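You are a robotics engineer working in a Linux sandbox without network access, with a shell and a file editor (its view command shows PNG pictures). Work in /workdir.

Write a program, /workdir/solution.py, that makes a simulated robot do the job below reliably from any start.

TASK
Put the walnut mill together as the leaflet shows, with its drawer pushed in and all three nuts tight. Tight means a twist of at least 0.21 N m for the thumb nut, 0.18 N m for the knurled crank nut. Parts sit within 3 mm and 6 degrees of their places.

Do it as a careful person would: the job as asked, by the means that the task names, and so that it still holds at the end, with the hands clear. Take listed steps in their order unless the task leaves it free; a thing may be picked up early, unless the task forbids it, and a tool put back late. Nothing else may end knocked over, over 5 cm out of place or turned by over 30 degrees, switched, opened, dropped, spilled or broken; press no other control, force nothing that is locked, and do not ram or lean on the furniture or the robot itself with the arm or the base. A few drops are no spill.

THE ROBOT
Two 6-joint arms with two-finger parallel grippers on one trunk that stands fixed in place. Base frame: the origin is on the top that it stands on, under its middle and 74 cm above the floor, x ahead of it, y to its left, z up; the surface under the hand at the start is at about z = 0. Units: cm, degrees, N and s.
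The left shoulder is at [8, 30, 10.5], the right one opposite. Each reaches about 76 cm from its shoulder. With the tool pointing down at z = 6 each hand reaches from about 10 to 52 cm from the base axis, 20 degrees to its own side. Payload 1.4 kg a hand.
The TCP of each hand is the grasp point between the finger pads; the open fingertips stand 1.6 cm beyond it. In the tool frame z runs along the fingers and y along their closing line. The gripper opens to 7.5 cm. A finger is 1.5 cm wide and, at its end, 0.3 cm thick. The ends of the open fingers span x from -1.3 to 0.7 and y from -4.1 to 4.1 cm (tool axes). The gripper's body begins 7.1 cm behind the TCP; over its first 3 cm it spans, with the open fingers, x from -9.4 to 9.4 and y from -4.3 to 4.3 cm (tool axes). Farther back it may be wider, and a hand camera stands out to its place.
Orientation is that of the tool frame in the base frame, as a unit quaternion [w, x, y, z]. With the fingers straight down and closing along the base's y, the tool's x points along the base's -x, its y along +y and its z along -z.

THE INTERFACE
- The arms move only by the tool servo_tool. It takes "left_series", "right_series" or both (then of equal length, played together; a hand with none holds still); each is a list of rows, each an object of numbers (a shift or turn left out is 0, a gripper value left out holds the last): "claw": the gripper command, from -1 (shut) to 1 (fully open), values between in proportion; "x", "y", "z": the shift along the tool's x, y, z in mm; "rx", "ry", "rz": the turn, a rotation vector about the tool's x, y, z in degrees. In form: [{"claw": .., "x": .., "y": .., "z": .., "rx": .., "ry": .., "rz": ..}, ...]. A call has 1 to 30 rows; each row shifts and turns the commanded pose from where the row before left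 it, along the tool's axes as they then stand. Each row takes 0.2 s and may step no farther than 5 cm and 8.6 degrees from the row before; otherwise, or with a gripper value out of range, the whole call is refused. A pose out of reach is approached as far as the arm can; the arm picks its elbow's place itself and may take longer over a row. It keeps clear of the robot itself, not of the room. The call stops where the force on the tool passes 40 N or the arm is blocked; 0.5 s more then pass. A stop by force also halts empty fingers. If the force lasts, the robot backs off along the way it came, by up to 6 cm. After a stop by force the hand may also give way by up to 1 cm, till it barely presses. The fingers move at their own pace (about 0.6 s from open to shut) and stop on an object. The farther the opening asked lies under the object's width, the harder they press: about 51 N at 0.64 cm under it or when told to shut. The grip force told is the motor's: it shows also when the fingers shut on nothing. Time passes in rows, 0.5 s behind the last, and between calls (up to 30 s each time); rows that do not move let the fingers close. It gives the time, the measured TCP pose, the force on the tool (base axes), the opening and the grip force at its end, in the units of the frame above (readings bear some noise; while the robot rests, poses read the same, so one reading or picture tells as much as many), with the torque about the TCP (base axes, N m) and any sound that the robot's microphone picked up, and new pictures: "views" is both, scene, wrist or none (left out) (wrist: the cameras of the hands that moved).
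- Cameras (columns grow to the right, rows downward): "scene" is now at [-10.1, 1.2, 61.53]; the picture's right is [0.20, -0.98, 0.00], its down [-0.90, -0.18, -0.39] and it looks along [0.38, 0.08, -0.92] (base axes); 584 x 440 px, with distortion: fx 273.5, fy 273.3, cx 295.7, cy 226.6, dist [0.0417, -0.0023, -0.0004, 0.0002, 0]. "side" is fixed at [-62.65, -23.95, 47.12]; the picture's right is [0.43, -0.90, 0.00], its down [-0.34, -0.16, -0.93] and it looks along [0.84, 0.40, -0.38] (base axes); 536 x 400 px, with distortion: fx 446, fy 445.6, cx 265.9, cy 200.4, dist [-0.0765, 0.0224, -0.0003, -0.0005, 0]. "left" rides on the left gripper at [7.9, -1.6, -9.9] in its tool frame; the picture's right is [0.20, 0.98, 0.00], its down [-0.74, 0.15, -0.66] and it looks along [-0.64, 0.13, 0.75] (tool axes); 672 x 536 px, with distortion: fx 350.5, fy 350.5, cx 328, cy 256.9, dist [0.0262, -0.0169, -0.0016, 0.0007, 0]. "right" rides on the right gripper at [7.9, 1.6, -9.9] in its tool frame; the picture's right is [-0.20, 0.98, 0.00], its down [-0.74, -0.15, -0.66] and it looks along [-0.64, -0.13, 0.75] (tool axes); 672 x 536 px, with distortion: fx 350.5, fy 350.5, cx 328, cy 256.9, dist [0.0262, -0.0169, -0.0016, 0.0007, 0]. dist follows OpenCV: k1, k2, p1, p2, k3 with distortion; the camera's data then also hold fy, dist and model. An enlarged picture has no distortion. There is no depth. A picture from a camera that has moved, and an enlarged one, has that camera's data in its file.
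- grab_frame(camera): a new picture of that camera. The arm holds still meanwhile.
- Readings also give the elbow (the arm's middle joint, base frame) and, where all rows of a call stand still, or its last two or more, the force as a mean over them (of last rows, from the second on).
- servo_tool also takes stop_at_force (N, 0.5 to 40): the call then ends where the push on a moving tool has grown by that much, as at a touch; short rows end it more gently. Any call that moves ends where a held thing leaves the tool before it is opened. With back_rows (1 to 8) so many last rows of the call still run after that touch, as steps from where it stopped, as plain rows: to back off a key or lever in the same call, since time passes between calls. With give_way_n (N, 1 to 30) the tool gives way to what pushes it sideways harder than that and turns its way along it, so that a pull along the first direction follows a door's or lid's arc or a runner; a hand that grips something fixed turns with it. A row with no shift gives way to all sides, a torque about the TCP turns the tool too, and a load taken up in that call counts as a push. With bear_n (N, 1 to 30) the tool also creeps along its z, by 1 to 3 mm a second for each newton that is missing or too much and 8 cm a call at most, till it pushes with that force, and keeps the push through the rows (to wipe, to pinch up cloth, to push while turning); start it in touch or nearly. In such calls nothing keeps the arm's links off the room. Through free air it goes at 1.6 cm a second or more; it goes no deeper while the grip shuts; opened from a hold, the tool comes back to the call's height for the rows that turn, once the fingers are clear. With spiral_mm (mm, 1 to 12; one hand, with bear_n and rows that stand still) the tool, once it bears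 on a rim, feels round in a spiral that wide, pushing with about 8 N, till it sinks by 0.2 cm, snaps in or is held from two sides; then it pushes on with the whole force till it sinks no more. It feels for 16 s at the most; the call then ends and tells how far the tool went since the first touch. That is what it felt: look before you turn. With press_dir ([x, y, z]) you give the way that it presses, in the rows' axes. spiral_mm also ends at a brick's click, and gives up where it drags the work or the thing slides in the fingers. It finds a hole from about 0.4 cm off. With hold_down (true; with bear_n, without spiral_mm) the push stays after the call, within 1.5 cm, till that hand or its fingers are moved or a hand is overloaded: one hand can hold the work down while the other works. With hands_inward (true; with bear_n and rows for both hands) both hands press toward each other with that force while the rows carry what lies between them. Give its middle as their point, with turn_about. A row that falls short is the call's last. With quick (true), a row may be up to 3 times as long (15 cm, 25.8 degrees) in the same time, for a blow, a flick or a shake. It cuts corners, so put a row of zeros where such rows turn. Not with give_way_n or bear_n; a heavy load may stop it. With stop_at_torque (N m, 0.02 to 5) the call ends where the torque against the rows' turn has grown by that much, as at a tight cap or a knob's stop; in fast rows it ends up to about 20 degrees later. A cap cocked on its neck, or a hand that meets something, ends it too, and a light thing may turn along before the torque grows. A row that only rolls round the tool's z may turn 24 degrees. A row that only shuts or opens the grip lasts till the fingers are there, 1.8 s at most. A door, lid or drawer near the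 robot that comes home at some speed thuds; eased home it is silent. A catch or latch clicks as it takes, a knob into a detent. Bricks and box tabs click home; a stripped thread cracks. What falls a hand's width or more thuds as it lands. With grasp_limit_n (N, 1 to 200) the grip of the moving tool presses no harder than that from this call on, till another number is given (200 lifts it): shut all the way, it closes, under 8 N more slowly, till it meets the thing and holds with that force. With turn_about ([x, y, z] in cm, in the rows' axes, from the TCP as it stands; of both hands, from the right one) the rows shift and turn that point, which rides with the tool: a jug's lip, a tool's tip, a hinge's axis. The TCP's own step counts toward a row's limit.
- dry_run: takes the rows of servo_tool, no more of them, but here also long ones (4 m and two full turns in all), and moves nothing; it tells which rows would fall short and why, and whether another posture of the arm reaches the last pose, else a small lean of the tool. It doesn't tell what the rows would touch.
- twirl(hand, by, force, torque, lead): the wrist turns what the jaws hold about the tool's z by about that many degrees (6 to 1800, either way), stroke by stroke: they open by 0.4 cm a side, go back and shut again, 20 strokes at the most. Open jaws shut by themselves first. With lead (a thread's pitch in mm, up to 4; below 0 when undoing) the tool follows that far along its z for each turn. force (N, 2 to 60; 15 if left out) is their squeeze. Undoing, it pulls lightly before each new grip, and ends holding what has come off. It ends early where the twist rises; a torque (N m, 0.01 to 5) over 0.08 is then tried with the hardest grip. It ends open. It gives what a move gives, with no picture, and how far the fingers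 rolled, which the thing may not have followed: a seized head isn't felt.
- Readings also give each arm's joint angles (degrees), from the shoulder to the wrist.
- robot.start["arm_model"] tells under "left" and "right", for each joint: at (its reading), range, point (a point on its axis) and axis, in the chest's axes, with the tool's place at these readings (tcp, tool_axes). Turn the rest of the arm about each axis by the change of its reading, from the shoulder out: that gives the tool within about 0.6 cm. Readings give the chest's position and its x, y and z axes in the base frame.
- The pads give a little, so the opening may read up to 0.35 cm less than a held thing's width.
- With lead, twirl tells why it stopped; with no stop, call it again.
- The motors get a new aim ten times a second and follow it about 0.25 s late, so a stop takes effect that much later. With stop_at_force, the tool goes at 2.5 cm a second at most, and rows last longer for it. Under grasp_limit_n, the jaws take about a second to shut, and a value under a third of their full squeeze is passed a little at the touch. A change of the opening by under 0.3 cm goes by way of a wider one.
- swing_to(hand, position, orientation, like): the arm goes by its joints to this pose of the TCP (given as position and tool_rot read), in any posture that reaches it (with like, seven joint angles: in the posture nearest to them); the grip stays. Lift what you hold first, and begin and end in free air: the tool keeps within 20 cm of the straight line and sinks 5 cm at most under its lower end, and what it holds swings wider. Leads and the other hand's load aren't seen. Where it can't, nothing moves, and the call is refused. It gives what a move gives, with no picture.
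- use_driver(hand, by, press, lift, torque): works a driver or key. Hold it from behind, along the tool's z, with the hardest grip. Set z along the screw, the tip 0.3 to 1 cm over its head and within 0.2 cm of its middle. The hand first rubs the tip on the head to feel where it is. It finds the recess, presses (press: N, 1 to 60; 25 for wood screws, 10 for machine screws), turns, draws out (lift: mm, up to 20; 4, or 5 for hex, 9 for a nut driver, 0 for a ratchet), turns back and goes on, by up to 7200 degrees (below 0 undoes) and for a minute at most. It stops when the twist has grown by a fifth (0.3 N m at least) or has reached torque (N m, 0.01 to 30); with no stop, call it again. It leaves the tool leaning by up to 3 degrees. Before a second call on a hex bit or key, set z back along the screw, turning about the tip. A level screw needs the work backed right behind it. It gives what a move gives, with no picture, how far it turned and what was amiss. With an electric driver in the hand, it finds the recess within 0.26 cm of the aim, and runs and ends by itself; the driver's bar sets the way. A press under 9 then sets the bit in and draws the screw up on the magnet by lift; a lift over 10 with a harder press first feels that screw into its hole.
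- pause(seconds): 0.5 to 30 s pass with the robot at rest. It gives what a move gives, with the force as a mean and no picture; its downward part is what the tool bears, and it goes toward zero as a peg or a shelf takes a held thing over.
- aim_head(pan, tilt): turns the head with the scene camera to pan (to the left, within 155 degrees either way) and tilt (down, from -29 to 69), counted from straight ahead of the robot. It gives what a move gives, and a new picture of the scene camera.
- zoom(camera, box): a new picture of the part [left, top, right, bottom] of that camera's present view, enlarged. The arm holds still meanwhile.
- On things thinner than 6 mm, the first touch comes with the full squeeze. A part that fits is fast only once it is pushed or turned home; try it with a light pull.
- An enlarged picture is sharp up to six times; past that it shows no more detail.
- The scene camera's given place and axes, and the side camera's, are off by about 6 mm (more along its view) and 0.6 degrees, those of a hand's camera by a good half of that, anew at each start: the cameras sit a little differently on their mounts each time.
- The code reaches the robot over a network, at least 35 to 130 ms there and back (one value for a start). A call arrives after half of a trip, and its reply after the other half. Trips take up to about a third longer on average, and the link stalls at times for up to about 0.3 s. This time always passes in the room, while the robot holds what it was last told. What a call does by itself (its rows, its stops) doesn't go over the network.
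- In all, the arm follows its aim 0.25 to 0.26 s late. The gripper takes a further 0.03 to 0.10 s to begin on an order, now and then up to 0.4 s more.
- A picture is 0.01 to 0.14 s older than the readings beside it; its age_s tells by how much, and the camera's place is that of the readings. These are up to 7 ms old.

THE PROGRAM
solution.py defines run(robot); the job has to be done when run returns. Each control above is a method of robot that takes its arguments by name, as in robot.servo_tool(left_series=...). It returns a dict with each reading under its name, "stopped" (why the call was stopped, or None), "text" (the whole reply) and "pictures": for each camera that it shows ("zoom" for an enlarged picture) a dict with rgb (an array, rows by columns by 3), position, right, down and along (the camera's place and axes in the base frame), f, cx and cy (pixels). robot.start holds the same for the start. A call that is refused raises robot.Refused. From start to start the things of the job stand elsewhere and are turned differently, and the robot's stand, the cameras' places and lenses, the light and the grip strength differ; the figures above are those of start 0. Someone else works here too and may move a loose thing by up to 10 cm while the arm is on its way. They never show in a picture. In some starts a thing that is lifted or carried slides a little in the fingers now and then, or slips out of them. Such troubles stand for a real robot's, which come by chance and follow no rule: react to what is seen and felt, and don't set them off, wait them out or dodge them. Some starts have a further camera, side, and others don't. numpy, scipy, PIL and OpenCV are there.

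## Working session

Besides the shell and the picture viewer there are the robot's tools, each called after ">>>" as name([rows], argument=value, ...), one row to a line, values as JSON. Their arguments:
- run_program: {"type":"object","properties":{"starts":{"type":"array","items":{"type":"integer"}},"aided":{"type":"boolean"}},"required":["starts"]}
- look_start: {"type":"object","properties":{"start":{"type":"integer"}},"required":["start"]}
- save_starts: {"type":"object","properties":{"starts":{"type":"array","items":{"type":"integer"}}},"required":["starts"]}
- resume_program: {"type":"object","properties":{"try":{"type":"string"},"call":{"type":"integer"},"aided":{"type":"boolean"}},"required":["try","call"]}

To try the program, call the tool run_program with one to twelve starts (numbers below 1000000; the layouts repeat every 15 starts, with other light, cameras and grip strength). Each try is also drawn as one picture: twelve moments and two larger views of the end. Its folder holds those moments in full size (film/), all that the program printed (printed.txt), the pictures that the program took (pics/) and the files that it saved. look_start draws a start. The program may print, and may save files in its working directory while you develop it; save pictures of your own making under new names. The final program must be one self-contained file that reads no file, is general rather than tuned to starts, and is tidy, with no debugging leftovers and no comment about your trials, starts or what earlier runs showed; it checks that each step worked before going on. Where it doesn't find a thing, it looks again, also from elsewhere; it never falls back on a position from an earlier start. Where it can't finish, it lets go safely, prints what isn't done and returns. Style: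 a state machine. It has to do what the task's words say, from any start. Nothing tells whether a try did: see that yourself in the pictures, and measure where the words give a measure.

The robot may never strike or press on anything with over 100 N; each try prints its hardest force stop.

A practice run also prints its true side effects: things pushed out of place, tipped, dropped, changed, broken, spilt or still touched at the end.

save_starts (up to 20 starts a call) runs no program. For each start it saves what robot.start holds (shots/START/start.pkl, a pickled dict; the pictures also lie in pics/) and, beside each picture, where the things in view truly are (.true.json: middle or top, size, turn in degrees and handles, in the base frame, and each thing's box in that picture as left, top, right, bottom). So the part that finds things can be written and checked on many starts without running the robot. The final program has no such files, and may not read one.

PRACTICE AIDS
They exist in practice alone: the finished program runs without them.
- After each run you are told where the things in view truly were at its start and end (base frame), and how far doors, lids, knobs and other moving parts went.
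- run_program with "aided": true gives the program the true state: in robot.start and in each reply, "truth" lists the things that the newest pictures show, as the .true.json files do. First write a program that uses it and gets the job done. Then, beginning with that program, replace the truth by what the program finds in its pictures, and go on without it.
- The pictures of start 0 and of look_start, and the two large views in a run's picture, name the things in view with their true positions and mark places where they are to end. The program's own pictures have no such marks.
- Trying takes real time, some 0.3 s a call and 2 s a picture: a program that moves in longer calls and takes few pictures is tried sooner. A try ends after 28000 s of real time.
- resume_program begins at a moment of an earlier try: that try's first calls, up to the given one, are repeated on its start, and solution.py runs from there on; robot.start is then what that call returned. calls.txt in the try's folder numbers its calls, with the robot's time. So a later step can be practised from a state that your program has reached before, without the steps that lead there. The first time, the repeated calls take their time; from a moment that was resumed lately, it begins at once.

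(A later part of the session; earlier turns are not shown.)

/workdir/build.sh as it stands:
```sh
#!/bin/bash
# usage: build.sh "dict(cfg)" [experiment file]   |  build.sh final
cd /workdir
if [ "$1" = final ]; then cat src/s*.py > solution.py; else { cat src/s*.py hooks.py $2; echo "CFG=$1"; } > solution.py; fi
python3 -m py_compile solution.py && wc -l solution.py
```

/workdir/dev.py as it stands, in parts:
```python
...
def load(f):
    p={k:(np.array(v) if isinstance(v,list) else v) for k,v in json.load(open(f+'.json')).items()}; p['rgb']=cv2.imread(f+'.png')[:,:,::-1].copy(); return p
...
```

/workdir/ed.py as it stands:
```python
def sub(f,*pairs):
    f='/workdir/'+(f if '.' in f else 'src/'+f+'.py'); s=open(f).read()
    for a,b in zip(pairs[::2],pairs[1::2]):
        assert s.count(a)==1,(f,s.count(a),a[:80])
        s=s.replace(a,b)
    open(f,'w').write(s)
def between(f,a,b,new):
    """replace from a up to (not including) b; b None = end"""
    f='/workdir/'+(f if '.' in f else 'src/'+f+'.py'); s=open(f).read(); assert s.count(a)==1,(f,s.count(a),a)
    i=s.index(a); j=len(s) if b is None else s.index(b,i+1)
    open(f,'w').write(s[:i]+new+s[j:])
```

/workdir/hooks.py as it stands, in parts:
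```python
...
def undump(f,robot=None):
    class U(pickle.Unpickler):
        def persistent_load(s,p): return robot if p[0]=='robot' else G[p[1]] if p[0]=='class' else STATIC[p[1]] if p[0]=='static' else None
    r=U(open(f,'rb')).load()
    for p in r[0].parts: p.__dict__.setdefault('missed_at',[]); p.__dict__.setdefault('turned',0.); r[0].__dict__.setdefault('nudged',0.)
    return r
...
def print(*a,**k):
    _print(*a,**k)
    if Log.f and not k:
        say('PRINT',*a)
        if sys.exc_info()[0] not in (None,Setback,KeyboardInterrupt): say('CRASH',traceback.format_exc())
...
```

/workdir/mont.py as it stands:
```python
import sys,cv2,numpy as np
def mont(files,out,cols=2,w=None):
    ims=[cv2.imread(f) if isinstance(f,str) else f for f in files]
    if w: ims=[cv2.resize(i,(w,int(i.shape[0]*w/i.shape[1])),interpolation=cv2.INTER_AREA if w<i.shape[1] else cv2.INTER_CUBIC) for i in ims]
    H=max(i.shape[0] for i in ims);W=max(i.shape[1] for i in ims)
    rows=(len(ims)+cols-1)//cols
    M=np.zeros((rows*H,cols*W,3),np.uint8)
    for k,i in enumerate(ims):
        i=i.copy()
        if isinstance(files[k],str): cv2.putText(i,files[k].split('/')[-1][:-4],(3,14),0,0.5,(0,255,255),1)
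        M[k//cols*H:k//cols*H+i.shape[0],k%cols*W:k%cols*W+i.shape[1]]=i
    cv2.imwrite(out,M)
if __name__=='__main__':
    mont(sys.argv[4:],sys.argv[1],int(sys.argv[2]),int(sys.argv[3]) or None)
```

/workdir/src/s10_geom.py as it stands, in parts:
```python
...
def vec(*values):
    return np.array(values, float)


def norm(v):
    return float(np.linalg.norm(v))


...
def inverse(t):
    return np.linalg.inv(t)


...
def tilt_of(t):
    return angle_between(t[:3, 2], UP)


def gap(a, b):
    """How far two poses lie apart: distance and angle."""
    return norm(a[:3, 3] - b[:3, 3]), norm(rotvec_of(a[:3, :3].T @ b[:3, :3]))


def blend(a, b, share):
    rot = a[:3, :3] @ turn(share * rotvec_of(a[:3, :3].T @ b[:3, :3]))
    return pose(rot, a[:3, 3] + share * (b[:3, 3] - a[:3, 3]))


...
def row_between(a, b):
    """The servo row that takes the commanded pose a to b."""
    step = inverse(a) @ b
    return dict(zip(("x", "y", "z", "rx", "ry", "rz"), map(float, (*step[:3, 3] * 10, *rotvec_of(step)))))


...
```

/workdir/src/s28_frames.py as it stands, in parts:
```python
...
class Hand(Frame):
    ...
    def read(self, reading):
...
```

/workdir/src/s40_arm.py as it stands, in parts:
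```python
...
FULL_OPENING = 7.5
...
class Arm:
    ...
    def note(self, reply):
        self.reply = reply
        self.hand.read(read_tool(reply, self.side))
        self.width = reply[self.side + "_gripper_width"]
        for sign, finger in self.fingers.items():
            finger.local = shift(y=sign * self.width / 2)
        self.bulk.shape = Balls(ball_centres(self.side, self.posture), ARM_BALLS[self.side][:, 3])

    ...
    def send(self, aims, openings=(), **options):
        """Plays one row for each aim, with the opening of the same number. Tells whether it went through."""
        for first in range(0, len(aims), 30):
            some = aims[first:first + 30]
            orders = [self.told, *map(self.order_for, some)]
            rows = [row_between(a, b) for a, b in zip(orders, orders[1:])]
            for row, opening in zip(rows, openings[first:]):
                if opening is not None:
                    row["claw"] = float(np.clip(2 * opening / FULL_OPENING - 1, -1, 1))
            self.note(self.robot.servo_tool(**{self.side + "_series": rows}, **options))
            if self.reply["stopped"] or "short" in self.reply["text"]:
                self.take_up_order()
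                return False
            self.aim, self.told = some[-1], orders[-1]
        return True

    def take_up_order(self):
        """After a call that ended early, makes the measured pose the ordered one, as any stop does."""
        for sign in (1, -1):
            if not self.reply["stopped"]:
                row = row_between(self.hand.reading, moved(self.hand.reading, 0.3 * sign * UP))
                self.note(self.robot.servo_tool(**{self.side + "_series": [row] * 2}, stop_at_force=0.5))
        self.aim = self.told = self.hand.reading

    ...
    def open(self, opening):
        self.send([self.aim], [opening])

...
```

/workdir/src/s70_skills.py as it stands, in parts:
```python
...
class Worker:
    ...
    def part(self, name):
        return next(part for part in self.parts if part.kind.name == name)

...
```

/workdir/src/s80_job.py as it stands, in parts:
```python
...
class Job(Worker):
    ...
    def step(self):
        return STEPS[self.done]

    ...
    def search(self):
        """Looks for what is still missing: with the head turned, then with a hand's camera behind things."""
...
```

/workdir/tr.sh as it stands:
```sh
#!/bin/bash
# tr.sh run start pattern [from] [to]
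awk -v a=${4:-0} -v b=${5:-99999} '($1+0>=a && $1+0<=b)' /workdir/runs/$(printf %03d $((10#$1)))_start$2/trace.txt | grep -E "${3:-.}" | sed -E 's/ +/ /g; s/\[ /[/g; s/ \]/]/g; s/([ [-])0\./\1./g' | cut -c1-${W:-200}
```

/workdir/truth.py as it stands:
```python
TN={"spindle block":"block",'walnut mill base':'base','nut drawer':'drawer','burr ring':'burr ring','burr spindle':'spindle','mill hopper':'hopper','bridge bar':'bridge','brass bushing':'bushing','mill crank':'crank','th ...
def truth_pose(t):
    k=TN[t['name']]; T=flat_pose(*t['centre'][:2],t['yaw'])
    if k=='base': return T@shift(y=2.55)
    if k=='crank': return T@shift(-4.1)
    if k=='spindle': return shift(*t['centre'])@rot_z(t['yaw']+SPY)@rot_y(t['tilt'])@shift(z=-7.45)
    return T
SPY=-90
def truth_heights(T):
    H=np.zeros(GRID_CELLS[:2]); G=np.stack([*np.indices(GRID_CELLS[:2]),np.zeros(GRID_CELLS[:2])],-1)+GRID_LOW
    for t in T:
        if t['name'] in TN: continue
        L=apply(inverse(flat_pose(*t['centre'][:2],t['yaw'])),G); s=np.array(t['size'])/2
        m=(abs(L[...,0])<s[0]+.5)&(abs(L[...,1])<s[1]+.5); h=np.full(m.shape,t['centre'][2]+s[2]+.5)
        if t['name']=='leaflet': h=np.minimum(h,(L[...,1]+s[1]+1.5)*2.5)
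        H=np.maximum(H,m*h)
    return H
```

```bash
cd /workdir && cat > turns.py <<'EOF'
import sys,pickle,glob,re,numpy as np
wrap=lambda a:(a+180)%360-180
for d in sorted(glob.glob('/workdir/runs/%03d_*'%int(sys.argv[1]))):
    if len(sys.argv)>2 and not d.endswith('start'+sys.argv[2]): continue
    L=pickle.load(open(d+'/log.pkl','rb')); tr=open(d+'/trace.txt').read().split('\n')
    S=[(int(l.split()[0]),l.split()[2],l.split()[3]) for l in tr if ' STATE ' in l]
    tight={int(l.split()[0]):float(re.search(r'Tz (\S+)',l)[1]) for l in tr if 'press<tighten' in l}
    print(d[14:])
    for (n,st,nm),(n2,_,_) in zip(S,S[1:]):
        if st!='screw' or nm!='crank': continue
        last=None; tot=0; o=''
        for k,name,kw,r in L:
            if not n-12<=k<=n2+5: continue
            T={t['name']:t for t in r.get('truth') or []}
            if 'knurled crank nut' not in T or 'burr spindle' not in T: continue
            a=T['knurled crank nut']['yaw']-T['burr spindle']['yaw']
            if last is not None: tot-=wrap(a-last)
            last=a
            c=T.get('mill crank')
            if k in tight or k>=n2-1: o+=f" {tot-2160:.0f}"+(f"({100*tight[k]:.0f})" if k in tight else '')+(f"[{T['burr spindle']['yaw']:.0f},{c['yaw']:.0f},{c['tilt']:.0f}]" if len(sys.argv)>2 else '')
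        print(n,o)
EOF
python3 turns.py 30; python3 turns.py 30 34
```

```text
030_start34
1089  -112(20) -108(17) -103(11) -98(16) -93(10) -89(19) -84(11) -79(9) -74(14) -69(14) -65(29) -61(25) -56(19) -51(32) -46(21) -42(24) -36(27) -32(16) -26(17) -22(17) -18(14) -13(13) -8(18) -3(9) 2(10) 7(12) 12(11) 17(10) 22(7) 27(4) 31(12) 36(10) 40(12) 45(9) 50(16) 55(24) 60(18) 65(23) 70(12) 73(26) 73(49) 73(71) 73(61) 72 72 72 72 72 72 72
030_start35
928  -76(6) -71(5) -66(9) -62(4) -57(-8) -51(6) -47(13) -42(17) -36(8) -32(7) -26(9) -21(8) -16(14) -12(9) -6(11) -1(16) 4(9) 8(13) 13(11) 18(10) 23(13) 27(9) 32(10) 37(13) 43(24) 45(40) 51(13) 56(21) 61(16) 66(18) 71(17) 76(19) 81(18) 86(18) 90(34) 91(75) 91(59) 91(45) 90 90 90 90 90 90 90
030_start40
841  -66(-2) -61(15) -56(10) -51(9) -46(11) -42(11) -36(16) -31(13) -26(15) -21(8) -17(10) -11(12) -6(8) -1(7) 4(5) 9(-5) 13(8) 18(5) 23(6) 27(-3) 32(11) 37(11) 42(26) 47(15) 51(16) 56(14) 61(14) 62(49) 63(62) 63(55) 63 63 63 63 63 63 63
030_start43
916  -76(11) -71(20) -66(2) -61(19) -56(20) -51(23) -46(17) -41(19) -36(20) -31(16) -26(15) -21(20) -16(19) -11(8) -6(13) -2(5) 3(3) 7(12) 12(12) 17(12) 22(20) 27(15) 32(20) 36(52) 39(16) 44(13) 49(17) 54(13) 59(18) 64(26) 67(15) 72(23) 77(12) 79(71) 78(78) 78(43) 78(44) 78(57) 78 78 78 78 78 78
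030_start34
1089  -112(20)[112,-155,1] -108(17)[111,-156,1] -103(11)[111,-156,1] -98(16)[111,-156,1] -93(10)[111,-156,1] -89(19)[110,-156,1] -84(11)[110,-156,1] -79(9)[110,-156,1] -74(14)[110,-156,1] -69(14)[110,-156,1] -65(29)[110,-156,0] -61(25)[110,-156,0] -56(19)[110,-156,0] -51(32)[110,-156,0] -46(21)[109,-156,0] -42(24)[109,-156,0] -36(27)[109,-156,0] -32(16)[109,-156,0] -26(17)[109,-156,0] -22(17)[109,-156,0] -18(14)[109,-156,0] -13(13)[109,-156,0] -8(18)[109,-156,0] -3(9)[109,-156,0] 2(10)[109,-156,0] 7(12)[109,-156,0] 12(11)[109,-156,0] 17(10)[109,-156,0] 22(7)[109,-156,0] 27(4)[109,-156,0] 31(12)[109,-156,0] 36(10)[109,-156,0] 40(12)[109,-156,0] 45(9)[109,-156,0] 50(16)[109,-156,0] 55(24)[109,-156,0] 60(18)[109,-156,0] 65(23)[109,-156,0] 70(12)[109,-156,0] 73(26)[109,-156,0] 73(49)[108,-157,1] 73(71)[108,-157,1] 73(61)[108,-157,1] 72[108,-157,1] 72[108,-157,1] 72[108,-157,1] 72[108,-157,1] 72[108,-157,1] 72[108,-157,1] 72[108,-157,1]
```

```bash
cd /workdir && sed -n '1,/^class Arm/p' src/s40_arm.py | tail -n 88; W=170 ./tr.sh 30 34 '.' 505 516
```

```text
    """Spheres in rows of (link, first centre, last centre, radius, count): x, y, z, radius, link."""
    return np.array([(*centre, radius, link) for link, first, last, radius, count in rows
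                     for centre in np.linspace(first, last, count)])


def arm_balls(side):
    lens = vec(8.6, -1.7 if side == "left" else 1.7, -10.8)
    return ball_rows(
        (0, (0, 0, -7.5), (1.5, 0, 0.5), 4.9, 3), (1, (0, 0, 5), (0, 0, 18), 3.9, 5),
        (1, (0, 0, 22), (0, 0, 26.4), 5.2, 2), (2, (0.5, 0, 5), (5, 0, 5.5), 5.4, 2), (2, (10, 0, 6), (19, 0, 6), 3.3, 4),
        (3, (0, 0, 0), (0, 0, 0), 4.6, 1), (3, (3, 0, -3.5), (6.5, 0, -7.4), 3.7, 3), (4, (0, 0, 0), (3, 0, 0), 3.5, 2),
        (5, (0, 0, -2), (0, 0, -6), 3.4, 3),
        *[(6, (x, -4.2, -8.2), (x, 4.2, -8.2), 1.6, 5) for x in (-8.3, -5.6, -2.9, -0.2)],
        (6, (-0.5, 0, -11), lens - (2.5, 0, 0), 1.2, 4), (6, lens, lens, 2.2, 1))


FINGERS = {sign: finger_shape(sign) for sign in (1, -1)}
FINGER_BALLS = finger_balls()
ARM_BALLS = {side: arm_balls(side) for side in SIDES}
POLE_BALLS = ball_rows((0, (0, 0, 1), (0, 0, 4), 5.6, 2), (0, (0, 0, 8.5), (0, 0, 8.5), 4.2, 1),
                       (0, (0, 0, 11), (-17, 0, 53), 2.3, 17))
MOUNTS = Shape(*[box(3.8, 10.2, (0, 0.5), at=shift(*root[:2])) for root in ROOT.values()],
               *[rod(4.0, 0, 14, at=shift(*root[:2])) for root in ROOT.values()])
MOUNT_ROOM = (4.1, 10.1, 7.1)  # Nothing fits over an arm's mounting plate up to this height.


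def ball_centres(side, q):
    """The arm's spheres in one or many postures."""
    balls = ARM_BALLS[side]
    return np.concatenate([apply(frame, balls[balls[:, 4] == k, :3]) for k, frame in enumerate(links(side, q))], -2)


def camera_pose(shot):
    u, _, v = np.linalg.svd(np.array([shot["right"], shot["down"], shot["along"]], float).T)
    return pose(u @ v, shot["position"])


class Camera(Frame):
    def __init__(self, robot, name, mount, local):
        super().__init__(mount, local)
        self.robot, self.name = robot, name
        self.view = self.develop(robot.start["pictures"][name])

    def develop(self, shot):
        rgb, centre = np.asarray(shot["rgb"]), (shot["cx"], shot["cy"])
        if "dist" not in shot:
            return Picture(rgb, shot["f"], centre, self)
        lens, ideal = (np.array([[shot["f"], 0, centre[0]], [0, f, centre[1]], [0, 0, 1]]) for f in (shot["fy"], shot["f"]))
        rgb, filled = (cv2.undistort(image, lens, np.array(shot["dist"], float), None, ideal)
                       for image in (rgb, np.full(rgb.shape[:2], 255, np.uint8)))
        picture = Picture(rgb, shot["f"], centre, self)
        picture.masked = cv2.dilate((filled < 255).astype(np.uint8), np.ones((9, 9), np.uint8))
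        return picture

    def whole(self):
        return self.develop(self.robot.grab_frame(camera=self.name)["pictures"][self.name])

    def enlarged(self, low, high):
        part = [int(v) for v in (*np.maximum(low, 0), *np.minimum(high, self.view.size))]
        return self.develop(self.robot.zoom(camera=self.name, box=part)["pictures"]["zoom"])

    def panorama(self):
        """The whole view at three times its size, pieced together from enlarged pictures."""
        whole = self.whole()
        out = Picture(cv2.resize(whole.rgb, None, fx=3, fy=3), 3 * whole.focal, 3 * whole.centre + 1, self)
        out.masked = cv2.resize(whole.masked, None, fx=3, fy=3)
        for cell in np.array(list(product(range(3), repeat=2))):
            tile = self.enlarged(whole.size * cell / 3 - 3, whole.size * (cell + 1) / 3 + 3)
            scale = out.focal / tile.focal
            warp = np.c_[scale * np.eye(2), out.centre - scale * tile.centre]
            rgb = cv2.warpAffine(tile.rgb, warp, out.size, flags=cv2.INTER_CUBIC, borderMode=cv2.BORDER_REPLICATE)
            inside = cv2.warpAffine(1 - tile.masked, warp, out.size, flags=cv2.INTER_NEAREST) > 0
            gain = np.median((out.rgb[inside] + 1.0) / (rgb[inside] + 1.0), 0)
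            out.rgb[inside], out.masked[inside] = np.minimum(rgb[inside] * gain, 255), 0
        return out

    def close_up(self, point, radius):
        """An enlarged picture of a ball around a point, or the whole view if that is as good."""
        pixel, depth = self.view.project(point)
        size = self.view.size
        half = size * max(radius * self.view.focal / depth / size[1], 1 / 12)
        if half[0] > 0.42 * size[0]:
            return self.whole()
        middle = np.clip(pixel, half, size - half)
        return self.enlarged(middle - half, middle + half)


class Arm:
505 move<fetch r 6 pad [37.44 -.16 5.12] lag [-.12 -.19 -.89] w 2.85 F [-.8 -.3 -1.5] Tz .0 off [14.84 -12.24 -12.95] rot [-1.67 .58 -74.21]
507 LOOK True 1 thumb n=0.87 base=0.62 .7/0.9 dhand [-.02 -.02 -.02] dlocal [.07 .03 .04 .15 -.33 -.] true-est [-.26 -1.1 .04] tilt 1/1.0
507 STATE insert thumb nut t=881 cpu=132 
508 move<travel r 22 pad [22.61 12.11 22.9] lag [.09 -.03 .55] w 2.85 F [-.2 -3. -2.4] Tz .05 off [.13 .04 4.87] rot [-.02 .71 .08]
509 PRINT insert: row 16 steps farther than a row can; nothing moved
509 CRASH Traceback (most recent call last):
509 STATE recover thumb nut t=895 cpu=136 
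509 STATE unload thumb nut t=895 cpu=136 
510 relax<unload r 4 pad [22.59 12.12 22.91] lag [-.01 .01 .01] w 2.85 F [-.7 -2. -2.] Tz .02 off [.12 .05 4.88] rot [.07 .78 .11]
513 LOOK True 1 thumb n=0.82 base=0.87 .6/0.8/0.8 dhand [.13 -.03 -.08] dlocal [-.01 . -. -.05 -.02 -.] true-est [-.03 -1.03 .01] tilt 1/0.9
513 STATE set_down thumb nut t=901 cpu=137 
514 move<travel r 18 pad [39.89 2.28 6.15] lag [-.18 .17 .07] w 2.85 F [-1.9 -.4 1.6] Tz -.01 off [-.17 .25 5.11] rot [-.37 -.19 .57]
```

```bash
cd /workdir && grep -n "def within_reach" -B62 -A12 src/s28_frames.py | sed 's/^[0-9]*[-:]//'; sed -n '/^class Hand/,$p' src/s28_frames.py; grep -n "def row_between" -A8 src/*.py | cut -d- -f3-
```

```text
class Hand(Frame):
    """The true tool pose: the motors' reading, corrected by what the pictures have taught about the arm.

    The errors are a passing twist, the misplacement of the stand and of each link, and each joint's offset and sag.
    """

    PASSING = np.repeat((0.06, 0.15), 3)
    LASTING = np.concatenate([np.repeat((0.7, 0.8) + 6 * (0.3, 0.3), 3), np.repeat((1.4, 1.0), 6)])

    def __init__(self, side, base, reading):
        super().__init__(base, reading)
        self.side, self.reading = side, reading
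        self.errors = np.zeros(6 + len(self.LASTING))
        self.belief.widen(self, np.diag(np.r_[self.PASSING, self.LASTING] ** 2))
        self.read(reading)

    def slopes(self, reading):
        q = solve(self.side, reading)
        *frames, tool = links(self.side, q)
        by_joint = jacobian(self.side, q)
        own = np.kron(np.eye(2), tool[:3, :3].T) @ by_joint
        by_link = [twist_map(inverse(frame) @ tool) for frame in (shift(*ROOT[self.side]), *frames)]
        return np.hstack([np.eye(6), *by_link, own, own * by_joint[2] / 0.35])

    def read(self, reading):
        distance, angle = gap(self.reading, reading)
        keep = np.ones(len(self.errors))
        keep[:6] = 0.95 * math.exp(-distance / 25 - angle / 60)
        self.errors *= keep
        self.belief.fade(self, keep)
        self.belief.widen(self, np.diag((1 - keep ** 2) * np.r_[self.PASSING, self.LASTING] ** 2))
        self.reading, self.basis = reading, self.slopes(reading)
        self.nudge(0.0)

    def nudge(self, change):
        self.errors += change
        self.local = self.reading @ twisted(self.basis @ self.errors)

    def reading_for(self, true):
        reading = true @ inverse(twisted(self.basis @ self.errors))
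        for _ in range(2):
            reading = true @ inverse(twisted(self.slopes(reading) @ self.errors))
        return reading

    @property
    def misreading(self):
        """By how much the joints read off when the arm reaches far out over the table."""
        q = vec(bearing(vec(45, 0, 0) - ROOT[self.side]), 20, 60, 55, 0, 0)
        return solve(self.side, self.reading_for(forward(self.side, q))) - q
src/s10_geom.py:248:def row_between(a, b):
    """The servo row that takes the commanded pose a to b."""
    step = inverse(a) @ b
    return dict(zip(("x", "y", "z", "rx", "ry", "rz"), map(float, (*step[:3, 3] * 10, *rotvec_of(step)))))


def jacobian(side, q):
    """The tool's shift (cm) and turn (degrees), in base axes, for a degree of each joint."""
    *frames, tool = links(side, q)
```

```bash
cd /workdir && sed -n '/^JOINT_LOW/,$p' src/s10_geom.py
```

```text
JOINT_LOW = {"left": vec(-173, -88, 24, -88, -88, -118), "right": vec(-148, -88, 24, -88, -88, -118)}
JOINT_HIGH = {"left": vec(148, 118, 175, 88, 88, 118), "right": vec(173, 118, 175, 88, 88, 118)}


def joints_from_reading(side, reading):
    mirror = 1.0 if side == "right" else -1.0
    a = reading
    return vec(mirror * a[0], a[1], a[3], a[4], mirror * (a[5] - 90), mirror * a[6])


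def links(side, q):
    """For one or many postures, the frames of swivel, upper arm, forearm, wrist, hand root, hand and tool."""
    q = np.moveaxis(np.asarray(q, float), -1, 0)
    swivel = shift(*ROOT[side]) @ rot_z(q[0])
    upper = swivel @ moved(rot_y(q[1]), (SHOULDER_OUT, 0, 0))
    fore = upper @ moved(rot_y(q[2] - 90), (0, 0, UPPER_ARM))
    wrist = fore @ moved(rot_y(q[3] - 90), (FOREARM, 0, FOREARM_RISE))
    root = wrist @ moved(rot_x(-q[4]), (0, 0, -WRIST))
    hand = root @ rot_z(-q[5])
    tool = hand @ pose(DOWN, (-HAND_OFFSET, 0, -HAND))
    return swivel, upper, fore, wrist, root, hand, tool


def forward(side, q):
    return links(side, q)[-1]


def solve(side, tools):
    """The joint angles for one or many tool poses; where the arm is too short, the elbow is past its end."""
    tools = np.asarray(tools, float)
    x, z = tools[..., :3, 0], tools[..., :3, 2]
    w = tools[..., :3, 3] - HAND_OFFSET * x - HAND * z - ROOT[side]
    swivel = np.arctan2(w[..., 1], w[..., 0])
    c, s = np.cos(swivel), np.sin(swivel)
    z_out, z_side = z[..., 0] * c + z[..., 1] * s, z[..., 1] * c - z[..., 0] * s
    x_out, x_side = x[..., 0] * c + x[..., 1] * s, x[..., 1] * c - x[..., 0] * s
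    lean = np.arctan2(z_out, -z[..., 2])
    yaw = -np.arcsin(np.clip(z_side, -1, 1))
    x_ahead = x_out * np.cos(lean) + x[..., 2] * np.sin(lean)
    x_up = x[..., 2] * np.cos(lean) - x_out * np.sin(lean)
    roll = np.arctan2(x_side * np.cos(yaw) - x_up * np.sin(yaw), -x_ahead)
    out = np.hypot(w[..., 0], w[..., 1]) - WRIST * np.sin(lean) - SHOULDER_OUT
    up = w[..., 2] + WRIST * np.cos(lean)
    fore = math.hypot(FOREARM, FOREARM_RISE)
    bend = np.arccos(np.clip((out ** 2 + up ** 2 - UPPER_ARM ** 2 - fore ** 2) / (2 * UPPER_ARM * fore), -1, 1))
    shoulder = np.arctan2(out, up) - np.arctan2(fore * np.sin(bend), UPPER_ARM + fore * np.cos(bend))
    elbow = bend + math.atan2(FOREARM_RISE, FOREARM)
    pitch = math.pi - lean - shoulder - elbow
    return np.degrees(np.stack([swivel, shoulder, elbow, pitch, yaw, roll], -1))


def joint_room(side, q):
    """How many degrees the joints keep from their ends (negative: out of reach)."""
    return np.minimum(q - JOINT_LOW[side], JOINT_HIGH[side] - q).min(-1)


def within_reach(side, tool):
    """The nearest tool pose that the joints allow; the tool turns rather than leaves its place."""
    q, low, high = solve(side, tool), JOINT_LOW[side], JOINT_HIGH[side]
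    if joint_room(side, q) > 0:
        return tool

    def miss(joints):
        return twist_of(inverse(tool) @ forward(side, joints)) * np.repeat((1, 0.1), 3)

    return forward(side, least_squares(miss, np.clip(q, low + 0.1, high - 0.1), bounds=(low, high), max_nfev=30).x)


def read_tool(reply, side):
    w, x, y, z = reply[side + "_tool_rot"]
    return pose(Rotation.from_quat([x, y, z, w]).as_matrix(), reply[side + "_position"])


def row_between(a, b):
    """The servo row that takes the commanded pose a to b."""
    step = inverse(a) @ b
    return dict(zip(("x", "y", "z", "rx", "ry", "rz"), map(float, (*step[:3, 3] * 10, *rotvec_of(step)))))


def jacobian(side, q):
    """The tool's shift (cm) and turn (degrees), in base axes, for a degree of each joint."""
    *frames, tool = links(side, q)
    axes = np.array([sign * f[:3, k] for f, k, sign in zip(frames, (2, 1, 1, 1, 0, 2), (1, 1, 1, 1, -1, -1))])
    arms = tool[:3, 3] - np.array([f[:3, 3] for f in frames])
    return np.vstack([np.radians(np.cross(axes, arms)).T, axes.T])
```

```bash
cd /workdir && cat > /tmp/e.py <<'EOF'
from ed import *
sub('s40_arm','''        """Plays one row for each aim, with the opening of the same number. Tells whether it went through."""
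        for first in range(0, len(aims), 30):
            some = aims[first:first + 30]
            orders = [self.told, *map(self.order_for, some)]
            rows = [row_between(a, b) for a, b in zip(orders, orders[1:])]
            for row, opening in zip(rows, openings[first:]):
                if opening is not None:
                    row["claw"] = float(np.clip(2 * opening / FULL_OPENING - 1, -1, 1))
            self.note(self.robot.servo_tool(**{self.side + "_series": rows}, **options))
            if self.reply["stopped"] or "short" in self.reply["text"]:
                self.take_up_order()
                return False
            self.aim, self.told = some[-1], orders[-1]
        return True
''','''        """Goes to each aim in turn, with the opening of the same number. Tells whether it went through."""
        orders, rows = [self.told, *map(self.order_for, aims)], []
        longest = LONGEST_ROW * (3 if options.get("quick") else 1)
        for a, b, opening in zip(orders, orders[1:], [*openings, *[None] * len(aims)]):
            count = 1 + int(max(gap(a, b) / longest))
            rows += [row_between(blend(a, b, k / count), blend(a, b, (k + 1) / count)) for k in range(count)]
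            if opening is not None:
                rows[-1]["claw"] = float(np.clip(2 * opening / FULL_OPENING - 1, -1, 1))
        for first in range(0, len(rows), 30):
            self.note(self.robot.servo_tool(**{self.side + "_series": rows[first:first + 30]}, **options))
            if self.reply["stopped"] or "short" in self.reply["text"]:
                self.take_up_order()
                return False
        self.aim, self.told = aims[-1], orders[-1]
        return True
''')
EOF
PYTHONPATH=. python3 /tmp/e.py; head -n 16 src/s40_arm.py; grep -n "^def blend" -A8 src/s10_geom.py;  grep -n "^def gap" -A5 src/s10_geom.py; W=150 ./tr.sh 30 35 'STATE|PRINT' 760 930
```

```text
# ----------------------------------------------------------------------------
# The robot: its cameras, and its arms with their rough shapes.
# ----------------------------------------------------------------------------

FULL_OPENING = 7.5
JOINT_STIFFNESS = vec(140, 140, 140, 17.5, 17.5, 17.5)  # N cm for each degree
PAD = vec(-0.25, 0, 1.05)
# A finger's sections: z, its x at the straight and the sloping edge, its y at the inner and the outer face.
FINGER_SECTIONS = np.array([(-6.3, 0.43, -7.5, 0.43, 2.97), (-0.96, 0.46, -3.09, 0.07, 0.75), (1.6, 0.46, -0.7, 0, 0.28)])


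def finger_shape(sign):
    rims = [[(x0, sign * y0, z), (x1, sign * y0, z), (x1, sign * y1, z), (x0, sign * y1, z)]
            for z, x0, x1, y0, y1 in FINGER_SECTIONS]
146:def blend(a, b, share):
147-    rot = a[:3, :3] @ turn(share * rotvec_of(a[:3, :3].T @ b[:3, :3]))
148-    return pose(rot, a[:3, 3] + share * (b[:3, 3] - a[:3, 3]))
149-
150-
151-def aligning(a, b):
152-    """The least rotation that takes the direction a to b."""
153-    return turn(unit(np.cross(a, b)) * angle_between(a, b))
154-
141:def gap(a, b):
142-    """How far two poses lie apart: distance and angle."""
143-    return norm(a[:3, 3] - b[:3, 3]), norm(rotvec_of(a[:3, :3].T @ b[:3, :3]))
144-
145-
146-def blend(a, b, share):
793 STATE advance thumb nut t=1726 cpu=178 
793 STATE choose crank t=1726 cpu=178 
793 STATE fetch crank t=1730 cpu=182 crank left cost 3.4 final True w 2.6 pad [. -. .92] q [-45. 26. 102. 27. -25. -41.] -> [-28. -23. 107. 61. 3. 3.]
810 STATE insert crank t=1750 cpu=185 
836 PRINT insert: the crank does not sit right
836 STATE recover crank t=1795 cpu=192 
836 STATE survey crank t=1795 cpu=192 
848 STATE search crank t=1816 cpu=195 
854 STATE choose crank t=1826 cpu=195 
854 STATE fetch crank t=1831 cpu=200 crank left cost 2.7 final True w 2.6 pad [-. . .92] q [-49. -24. 111. 59. -34. -18.] -> [-45. -38. 125. 44. -29. 
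866 STATE insert crank t=1857 cpu=202 
892 STATE choose crank t=1911 cpu=209 
892 STATE advance crank t=1911 cpu=209 
892 STATE choose crank nut t=1911 cpu=209 
892 STATE fetch crank nut t=1913 cpu=212 crank nut left cost 3.6 final True w 2.54 pad [. . 1.1] q [-7. 28. 100. 27. 31. 47.] -> [-38. -25. 108. 61. -
906 STATE insert crank nut t=1945 cpu=214 
928 STATE choose crank nut t=2009 cpu=221 
928 STATE screw crank nut t=2009 cpu=222 
```

```bash
cd /workdir && cat > /tmp/e.py <<'EOF'
from ed import *
sub('s40_arm','FULL_OPENING = 7.5\n','FULL_OPENING, LONGEST_ROW = 7.5, vec(4.95, 8.55)\n')
EOF
PYTHONPATH=. python3 /tmp/e.py; W=230 ./tr.sh 30 35 '.' 811 836 | sed -E 's/ w [0-9.]+ F \[[^]]*\] Tz \S+//; s/dhand.*true-est/t-e/'; echo; W=230 ./tr.sh 30 35 'press|rub|LOOK' 876 892 | sed -E 's/ w [0-9.]+ F \[[^]]*\] Tz \S+//; s/dhand.*true-est/t-e/'
```

```text
811 move<travel l 17 pad [29.22 16.93 25.34] lag [.17 -.17 .22] off [.24 -.15 5.07] rot [-.41 1.1 .66]
812 move<travel r 22 pad [27.02 1.9 31.42] lag [-.05 -.11 .42] 
814 LOOK True 1 base=0.82 .8/0.8 t-e [-.29 -.33 -.06] tilt 0/0.2
818 LOOK True 7 crank=0.68 .7/0.8/0.5/0.7 t-e [-.37 -.36 -.13] tilt 2/1.5
819 move<pass_gate l 5 pad [28.78 17.09 23.53] lag [-.13 .01 .1] off [-.11 .02 3.29] rot [-.09 .01 -.09]
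820 move<pass_gate l 3 pad [28.85 17.1 22.95] lag [-.06 .02 .06] off [-.04 .03 2.71] rot [.04 -.02 -.14]
823 LOOK True 4 crank=0.65 .7/0.7/0.5 t-e [-.45 -.31 -.18] tilt 1/0.4
824 press<pass_gate l 6 pad [28.92 17.18 22.1] lag [-.01 .07 .06] off [.01 .07 1.81] rot [.01 -.17 .1]
825 move<pass_gate l 3 pad [28.94 17.14 21.34] lag [.03 .04 .01] off [.04 .04 1.05] rot [.04 -.17 .01]
828 LOOK True 4 crank=0.69 .7/0.8/0.6 t-e [-.41 -.3 -.12] tilt 1/0.6
829 press<pass_gate l 6 pad [28.92 17.1 20.57] lag [.01 .02 .11] off [.02 .02 .26] rot [-.3 -.08 -.05]
830 press<lower l 4 pad [29.11 17.02 20.3] lag [.2 -.06 .71] off [.23 -.08 -.01] rot [-1.04 -1.13 -.08]
831 relax<let_go l 4 pad [29.27 16.95 20.51] lag [.16 -.06 .22] 
832 move<let_go l 7 pad [27.72 18.2 26.25] lag [.08 -.03 .12] 
836 LOOK True 1 crank=0.71 base=0.76 .7/0.7/0.6/0.7 t-e [-.46 -.27 -.12] tilt 19/19.0
836 PRINT insert: the crank does not sit right
836 STATE recover crank t=1795 cpu=192 
836 STATE survey crank t=1795 cpu=192 

879 LOOK True 1 crank=0.81 base=0.83 .9/0.8/0.8 t-e [-.52 -.32 -.13] tilt 1/0.7
880 press<pass_gate l 6 pad [28.95 17.12 22.1] lag [-.01 -.02 .03] off [. -.01 1.78] rot [.04 -.06 -.25]
884 LOOK True 1 crank=0.83 base=0.85 .9/0.8/0.8 t-e [-.47 -.27 -.19] tilt 1/0.5
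885 press<pass_gate l 7 pad [28.99 17.13 20.46] lag [.06 -.01 -.02] off [.05 -. .13] rot [.22 .15 -.21]
886 press<lower l 4 pad [29.15 16.98 20.28] lag [.21 -.13 .67] off [.23 -.16 -.05] rot [-.71 -1.06 -.21]
892 LOOK True 1 crank=0.73 base=0.79 .8/0.7/0.6/0.7 t-e [-.51 -.28 -.11] tilt 18/17.3
```

```bash
cd /workdir && cat > /tmp/a.py <<'EOF'
exec(open('/workdir/dev.py').read())
import glob
for d in sorted(glob.glob('runs/030_*')):
    tr=[l.split() for l in open(d+'/trace.txt') if ' STATE ' in l]
    for a,b in zip(tr,tr[1:]):
        if a[2]=='insert':
            s,_=undump(f'{d}/ck/{int(b[0]):04d}_{b[2]}.pkl')
            off=inverse(s.seat)@s.plan.part.world
            out=off[:3,3]@s.step.way
            print(d[-2:],b[0],s.step.name,'out %.2f aside %.2f tilt %.1f'%(out,norm(off[:3,3]-out*s.step.way),tilt_of(off)),'calls',int(b[0])-int(a[0]),b[2])
EOF
python3 /tmp/a.py
```

```text
34 197 drawer out 6.22 aside 0.18 tilt 0.1 calls 20 choose
34 273 spindle out 3.19 aside 0.09 tilt 0.7 calls 37 choose
34 310 hopper out -3.84 aside 0.21 tilt 1.1 calls 25 choose
34 356 bridge out -5.37 aside 0.16 tilt 0.1 calls 26 choose
34 449 bushing out 0.07 aside 0.11 tilt 0.4 calls 49 choose
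34 495 thumb nut out -0.87 aside 5.30 tilt 0.2 calls 33 choose
34 509 thumb nut out 4.87 aside 0.14 tilt 0.7 calls 2 recover
34 581 thumb nut out 0.82 aside 0.05 tilt 0.5 calls 25 choose
34 693 thumb nut out 0.85 aside 0.07 tilt 0.5 calls 21 choose
34 1049 crank nut out -0.44 aside 0.17 tilt 14.9 calls 26 choose
34 1089 crank nut out 0.70 aside 0.08 tilt 1.4 calls 21 choose
35 100 drawer out 5.87 aside 0.18 tilt 0.4 calls 19 choose
35 185 spindle out 3.23 aside 0.03 tilt 0.4 calls 24 choose
35 231 hopper out -3.93 aside 0.03 tilt 0.1 calls 33 choose
35 273 bridge out -5.33 aside 0.07 tilt 0.1 calls 26 choose
35 354 bushing out -0.02 aside 0.10 tilt 0.5 calls 39 choose
35 489 thumb nut out -0.85 aside 5.44 tilt 0.3 calls 91 choose
35 528 thumb nut out 0.82 aside 0.00 tilt 0.4 calls 25 choose
35 649 thumb nut out 0.83 aside 0.09 tilt 0.4 calls 26 choose
35 836 crank out 0.55 aside 0.21 tilt 18.8 calls 26 recover
35 892 crank nut out -0.49 aside 0.28 tilt 17.2 calls 26 choose
35 928 crank nut out 0.65 aside 0.18 tilt 0.5 calls 22 choose
40 166 drawer out 6.99 aside 0.09 tilt 0.3 calls 20 choose
40 226 spindle out 3.22 aside 0.02 tilt 0.3 calls 26 choose
40 269 hopper out -3.93 aside 0.07 tilt 0.3 calls 29 choose
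40 310 bridge out -5.37 aside 0.10 tilt 0.3 calls 24 choose
40 385 bushing out 0.01 aside 0.04 tilt 0.1 calls 36 choose
40 449 thumb nut out -0.97 aside 5.38 tilt 0.7 calls 45 choose
40 487 thumb nut out 0.75 aside 0.05 tilt 0.6 calls 24 choose
40 595 thumb nut out 0.71 aside 0.09 tilt 0.7 calls 22 choose
40 805 crank nut out -0.53 aside 0.15 tilt 15.1 calls 33 choose
40 841 crank nut out 0.61 aside 0.16 tilt 1.4 calls 22 choose
43 132 drawer out 6.05 aside 0.09 tilt 0.8 calls 20 choose
43 215 spindle out 3.23 aside 0.04 tilt 0.5 calls 24 choose
43 270 hopper out -3.93 aside 0.07 tilt 0.3 calls 37 choose
43 309 bridge out -5.37 aside 0.12 tilt 0.2 calls 25 choose
43 372 bushing out 0.03 aside 0.05 tilt 0.4 calls 44 choose
43 430 thumb nut out -0.90 aside 5.25 tilt 0.7 calls 41 choose
43 465 thumb nut out 0.81 aside 0.09 tilt 0.6 calls 22 choose
43 668 thumb nut out 0.82 aside 0.05 tilt 0.2 calls 24 choose
43 872 crank nut out -0.53 aside 0.16 tilt 15.3 calls 34 choose
43 916 crank nut out 0.69 aside 0.20 tilt 0.7 calls 25 choose
```

```bash
cd /workdir && ./build.sh "dict(until='s.setbacks>=6 or time.time()-t0>5000')"; df -h /workdir | tail -n 1; du -sh runs
```

```text
2904 solution.py
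/dev/vda        252G   11G   71G  14% /
9.5G	runs
```

>>> run_program(starts=[38,39,86,42], aided=true)

```text
start 38: the program ran to its end; ended at 3023 s after 2013 calls; force stops 0; side effects: none; picture: runs/031_start38/film.png
truly, at the start (base frame, cm): walnut mill base middle [16.1, 13.7, 9.4], turned -86.0 degrees; nut drawer middle [24.2, 34.9, 2.3], turned 132.0 degrees; burr ring middle [6.6, 53.3, 1.0], turned 113.0 degrees; burr spindle middle [43.7, 22.1, 1.2], turned 36.0 degrees; mill hopper middle [46.1, 55.3, 2.7], turned 89.0 degrees; bridge bar middle [38.8, -7.3, 0.5], turned -95.0 degrees; brass bushing middle [40.5, 40.2, 1.1], turned -121.0 degrees; mill crank middle [13.5, -8.4, 2.2], turned 102.0 degrees; thumb nut middle [31.6, 23.3, 0.7], turned 91.0 degrees; thumb nut middle [47.2, 11.8, 0.7], turned -80.0 degrees; knurled crank nut middle [53.5, -2.7, 0.7], turned 84.0 degrees; bag of walnuts middle [57.0, -23.0, 9.5], turned -102.0 degrees; leaflet middle [62.2, 21.7, 13.3], turned -91.0 degrees; spindle block middle [40.5, 7.0, 1.5], turned -90.0 degrees; tea tin middle [59.0, -50.5, 5.8], turned -79.0 degrees; chocolate baklava middle [43.2, -58.1, 1.7], turned -60.0 degrees
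truly, at the end (base frame, cm): walnut mill base middle [16.7, 13.9, 9.4], turned -88.0 degrees; nut drawer middle [17.0, 13.9, 3.9], turned -88.0 degrees; burr ring middle [19.2, 14.0, 10.8], turned -89.0 degrees; burr spindle middle [19.2, 14.1, 16.0], turned 97.0 degrees; mill hopper middle [19.3, 13.9, 13.3], turned 64.0 degrees; bridge bar middle [19.2, 14.0, 16.5], turned -88.0 degrees; brass bushing middle [19.3, 13.9, 17.4], turned -43.0 degrees; mill crank middle [20.2, 8.5, 21.5], turned -84.0 degrees; thumb nut middle [19.0, 19.3, 17.7], turned 97.0 degrees; thumb nut middle [19.4, 8.7, 17.7], turned -121.0 degrees; knurled crank nut middle [36.9, -9.3, 0.7], turned 134.0 degrees; spindle block middle [40.5, 7.0, 1.5], turned -90.0 degrees; bag of walnuts middle [57.0, -23.0, 9.5], turned -102.0 degrees; leaflet middle [62.2, 21.7, 13.3], turned -91.0 degrees; tea tin middle [59.0, -50.5, 5.8], turned -79.0 degrees; walnut baklava middle [36.4, -58.1, 1.7], turned -60.0 degrees
insert: the spindle does not go on
insert: the bushing does not go on
insert: the bushing does not go on
insert: the bushing does not go on
insert: the crank nut does not go on
insert: something is in the crank nut's way
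insert: the crank nut or the mill is not where it was
insert: the crank nut or the mill is not where it was
set_down: the left arm was stopped on its way
insert: the crank nut does not sit right
until 10 4936

start 39: the program ran to its end; ended at 868 s after 709 calls; force stops 0; side effects: none; picture: runs/031_start39/film.png
truly, at the start (base frame, cm): walnut mill base middle [30.5, 10.0, 9.4], turned 50.0 degrees; nut drawer middle [51.9, 21.6, 2.3], turned 123.0 degrees; burr ring middle [57.9, 37.0, 1.0], turned 133.0 degrees; burr spindle middle [15.5, 17.6, 1.2], turned 142.0 degrees; mill hopper middle [66.4, 27.6, 2.7], turned -37.0 degrees; bridge bar middle [20.8, -22.4, 0.5], turned -101.0 degrees; brass bushing middle [47.1, 34.8, 1.1], turned -161.0 degrees; mill crank middle [8.5, -7.1, 2.2], turned -81.0 degrees; thumb nut middle [9.4, 2.7, 0.7], turned -143.0 degrees; thumb nut middle [-2.8, -10.4, 0.7], turned 122.0 degrees; knurled crank nut middle [18.8, 2.3, 0.7], turned 33.0 degrees; bag of walnuts middle [17.0, -42.4, 9.5], turned -147.0 degrees; spindle block middle [26.5, -9.5, 1.5], turned -135.0 degrees; leaflet middle [55.3, -7.4, 13.3], turned -128.0 degrees; cinnamon tin middle [82.7, 23.3, 6.4], turned -124.0 degrees
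truly, at the end (base frame, cm): walnut mill base middle [30.5, 10.0, 9.4], turned 50.0 degrees; nut drawer middle [51.9, 21.6, 2.3], turned 123.0 degrees; burr ring middle [57.9, 37.0, 1.0], turned 133.0 degrees; burr spindle middle [15.5, 17.6, 1.2], turned 142.0 degrees; mill hopper middle [66.4, 27.6, 2.7], turned -37.0 degrees; bridge bar middle [20.8, -22.4, 0.5], turned -101.0 degrees; brass bushing middle [47.1, 34.8, 1.1], turned -161.0 degrees; mill crank middle [8.5, -7.1, 2.2], turned -81.0 degrees; thumb nut middle [9.4, 2.7, 0.7], turned -143.0 degrees; thumb nut middle [-2.8, -10.4, 0.7], turned 122.0 degrees; knurled crank nut middle [21.6, 0.6, 0.7], turned 110.0 degrees; bag of walnuts middle [17.0, -42.4, 9.5], turned -147.0 degrees
Not done: push in the drawer, fit the burr ring, fit the spindle, fit the hopper, fit the bridge, fit the bushing, run down the thumb nut, screw on the thumb nut, tighten the thumb nut, fit the crank, screw on the crank nut, check the drawer

start 86: the program ran to its end; ended at 1466 s after 908 calls; force stops 0; side effects: none; picture: runs/031_start86/film.png
truly, at the start (base frame, cm): walnut mill base middle [18.8, -11.2, 9.4], turned -86.0 degrees; nut drawer middle [17.6, 11.4, 2.3], turned 85.0 degrees; burr ring middle [43.6, 6.5, 1.0], turned 74.0 degrees; burr spindle middle [19.9, -28.7, 1.2], turned 51.0 degrees; mill hopper middle [34.1, 20.0, 2.7], turned -101.0 degrees; bridge bar middle [44.3, -38.4, 0.5], turned 96.0 degrees; brass bushing middle [32.4, 37.6, 1.1], turned -22.0 degrees; mill crank middle [30.2, -33.0, 2.2], turned -80.0 degrees; thumb nut middle [40.5, -3.3, 0.7], turned -21.0 degrees; thumb nut middle [42.6, -14.0, 0.7], turned -55.0 degrees; knurled crank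 nut middle [36.6, -15.9, 0.7], turned 4.0 degrees; spindle block middle [40.5, -23.0, 1.5], turned -90.0 degrees; cinnamon tin middle [57.0, 40.0, 6.4], turned -79.0 degrees; bag of walnuts middle [57.0, -53.0, 9.5], turned -102.0 degrees; leaflet middle [61.8, -5.3, 13.3], turned -87.0 degrees
truly, at the end (base frame, cm): walnut mill base middle [18.8, -11.3, 9.4], turned -86.0 degrees; nut drawer middle [19.1, -11.3, 3.9], turned -86.0 degrees; burr ring middle [21.3, -11.1, 10.8], turned 95.0 degrees; burr spindle middle [21.3, -11.1, 14.1], turned 68.0 degrees; mill hopper middle [21.4, -11.1, 13.3], turned -143.0 degrees; bridge bar middle [21.2, -11.1, 16.5], turned -86.0 degrees; brass bushing middle [21.3, -11.1, 17.1], turned -131.0 degrees; mill crank middle [25.3, -12.4, 21.4], turned -17.0 degrees; thumb nut middle [21.7, -16.4, 17.7], turned -1.0 degrees; thumb nut middle [20.9, -5.8, 17.7], turned -121.0 degrees; knurled crank nut middle [21.4, -11.1, 20.7], turned -108.0 degrees; cinnamon tin middle [57.0, 40.0, 6.4], turned -79.0 degrees; spindle block middle [40.5, -23.0, 1.5], turned -90.0 degrees; bag of walnuts middle [57.0, -53.0, 9.5], turned -102.0 degrees
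The mill is put together.

start 42: the program ran to its end; ended at 1462 s after 940 calls; force stops 0; side effects: none; picture: runs/031_start42/film.png
truly, at the start (base frame, cm): walnut mill base middle [26.8, 12.1, 9.4], turned -139.0 degrees; nut drawer middle [36.6, 28.3, 2.3], turned 141.0 degrees; burr ring middle [55.4, 45.2, 1.0], turned 3.0 degrees; burr spindle middle [9.3, -10.2, 1.2], turned 112.0 degrees; mill hopper middle [51.6, 18.2, 2.7], turned -98.0 degrees; bridge bar middle [29.9, -15.6, 0.5], turned 46.0 degrees; brass bushing middle [53.5, 33.6, 1.1], turned 80.0 degrees; mill crank middle [14.9, -15.1, 2.2], turned 75.0 degrees; thumb nut middle [44.5, 4.4, 0.7], turned -44.0 degrees; thumb nut middle [15.9, 0.9, 0.7], turned -62.0 degrees; knurled crank nut middle [41.9, -1.1, 0.7], turned -2.0 degrees; bag of walnuts middle [17.0, -42.4, 9.5], turned -147.0 degrees; spindle block middle [26.5, -9.5, 1.5], turned -135.0 degrees; leaflet middle [52.8, -13.8, 13.3], turned -133.0 degrees; cinnamon tin middle [82.7, 23.3, 6.4], turned -124.0 degrees
truly, at the end (base frame, cm): walnut mill base middle [26.7, 12.1, 9.4], turned -139.0 degrees; nut drawer middle [26.8, 11.9, 3.9], turned -139.0 degrees; burr ring middle [28.4, 10.2, 10.8], turned -138.0 degrees; burr spindle middle [28.5, 10.3, 14.1], turned 4.0 degrees; mill hopper middle [28.5, 10.1, 13.3], turned -97.0 degrees; bridge bar middle [28.4, 10.3, 16.5], turned 41.0 degrees; brass bushing middle [28.5, 10.3, 17.1], turned 27.0 degrees; mill crank middle [32.6, 11.0, 21.3], turned 9.0 degrees; thumb nut middle [24.4, 6.7, 17.7], turned -63.0 degrees; thumb nut middle [32.4, 13.7, 17.7], turned -128.0 degrees; knurled crank nut middle [28.6, 10.4, 20.7], turned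 -36.0 degrees; bag of walnuts middle [17.0, -42.4, 9.5], turned -147.0 degrees; spindle block middle [26.5, -9.5, 1.5], turned -135.0 degrees; leaflet middle [52.8, -13.8, 13.3], turned -133.0 degrees
fetch: the thumb nut is not where it was
The mill is put together.
```

```bash
cd /workdir; grep -c CRASH runs/031*/trace.txt; W=150 ./tr.sh 31 39 'STATE fetch|PRINT' 0 800 | head -n 8;  W=150 ./tr.sh 31 39 'FIND' 0 80 | head -n 30
```

```text
runs/031_start38/trace.txt:0
runs/031_start39/trace.txt:0
runs/031_start42/trace.txt:0
runs/031_start86/trace.txt:0
69 STATE fetch drawer t=134 cpu=36 crank nut right cost 2.0 final False w 2.54 pad [-. -. 1.1] q [64. 1. 133. 12. -10. -14.] -> [58. -. 134. 13. -13. 
95 STATE fetch drawer t=203 cpu=52 crank nut right cost 1.7 final False w 2.54 pad [-. -. 1.1] q [58. . 134. 13. -11. -17.] -> [58. -. 134. 13. -13. -
122 STATE fetch drawer t=262 cpu=68 crank nut right cost 1.6 final False w 2.54 pad [. -. 1.1] q [59. -. 135. 11. -7. -10.] -> [58. -. 134. 13. -13. -
152 STATE fetch drawer t=322 cpu=85 crank nut right cost 1.7 final False w 2.54 pad [. -. 1.1] q [58. . 134. 12. -11. -16.] -> [58. -. 134. 13. -13. -
179 STATE fetch drawer t=387 cpu=101 crank nut right cost 1.7 final False w 2.54 pad [. . 1.1] q [58. . 134. 13. -12. -17.] -> [58. -. 134. 13. -13. -
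205 STATE fetch drawer t=449 cpu=117 crank nut right cost 1.6 final False w 2.54 pad [-. -. 1.1] q [59. -1. 135. 11. -8. -11.] -> [58. -. 134. 13. -13
233 STATE fetch drawer t=501 cpu=133 crank nut right cost 1.6 final False w 2.54 pad [-. -. 1.1] q [58. -. 134. 12. -11. -16.] -> [58. -. 134. 13. -13
259 STATE fetch drawer t=549 cpu=148 crank nut right cost 1.6 final False w 2.54 pad [. -. 1.1] q [59. -1. 135. 11. -7. -10.] -> [58. -. 134. 13. -13.
27 FIND base True pre 1.11 ['1.13/0.79 e0.7 T0'] [31.12 9.8 9.42]
28 FIND leaflet True pre 1.19 ['1.23/0.91 e1.7 T1'] [56.8 -8.17 13.26]
29 FIND drawer True pre 1.30 ['1.29/0.91 e1.3 T1'] [53.21 21.39 2.23]
30 FIND block True pre 1.33 ['1.35/0.96 e1.1 T1'] [27.44 -9.99 1.53]
31 FIND bridge True pre 1.29 ['1.33/0.95 e0.9 T0'] [21.61 -22.87 .5]
32 FIND crank True pre 1.31 ['1.23/0.85 e0.9 T0'] [9.33 -7.52 2.24]
33 FIND hopper True pre 1.04 ['1.01/0.86 e1.2 T0'] [67.57 27.95 2.77]
34 FIND spindle True pre 1.09 ['0.99/0.68 e0.7 T97'] [16.15 17.42 1.01]
35 FIND burr ring True pre 1.04 ['1.17/0.86 e1.0 T0'] [58.89 37.16 1.01]
36 FIND bushing True pre 1.24 ['1.27/0.93 e0.9 T0'] [47.99 34.86 1.04]
37 FIND thumb nut True pre 1.24 ['1.29/0.93 e0.8 T0'] [10.17 2.38 .7]
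38 FIND thumb nut True pre 1.10 ['1.16/0.96 e0.8 T0'] [-2.06 -10.78 .7]
39 FIND crank nut True pre 1.16 ['1.25/0.89 e0.8 T0'] [19.6 2.03 .7]
```

View /workdir/runs/031_start39/film.png

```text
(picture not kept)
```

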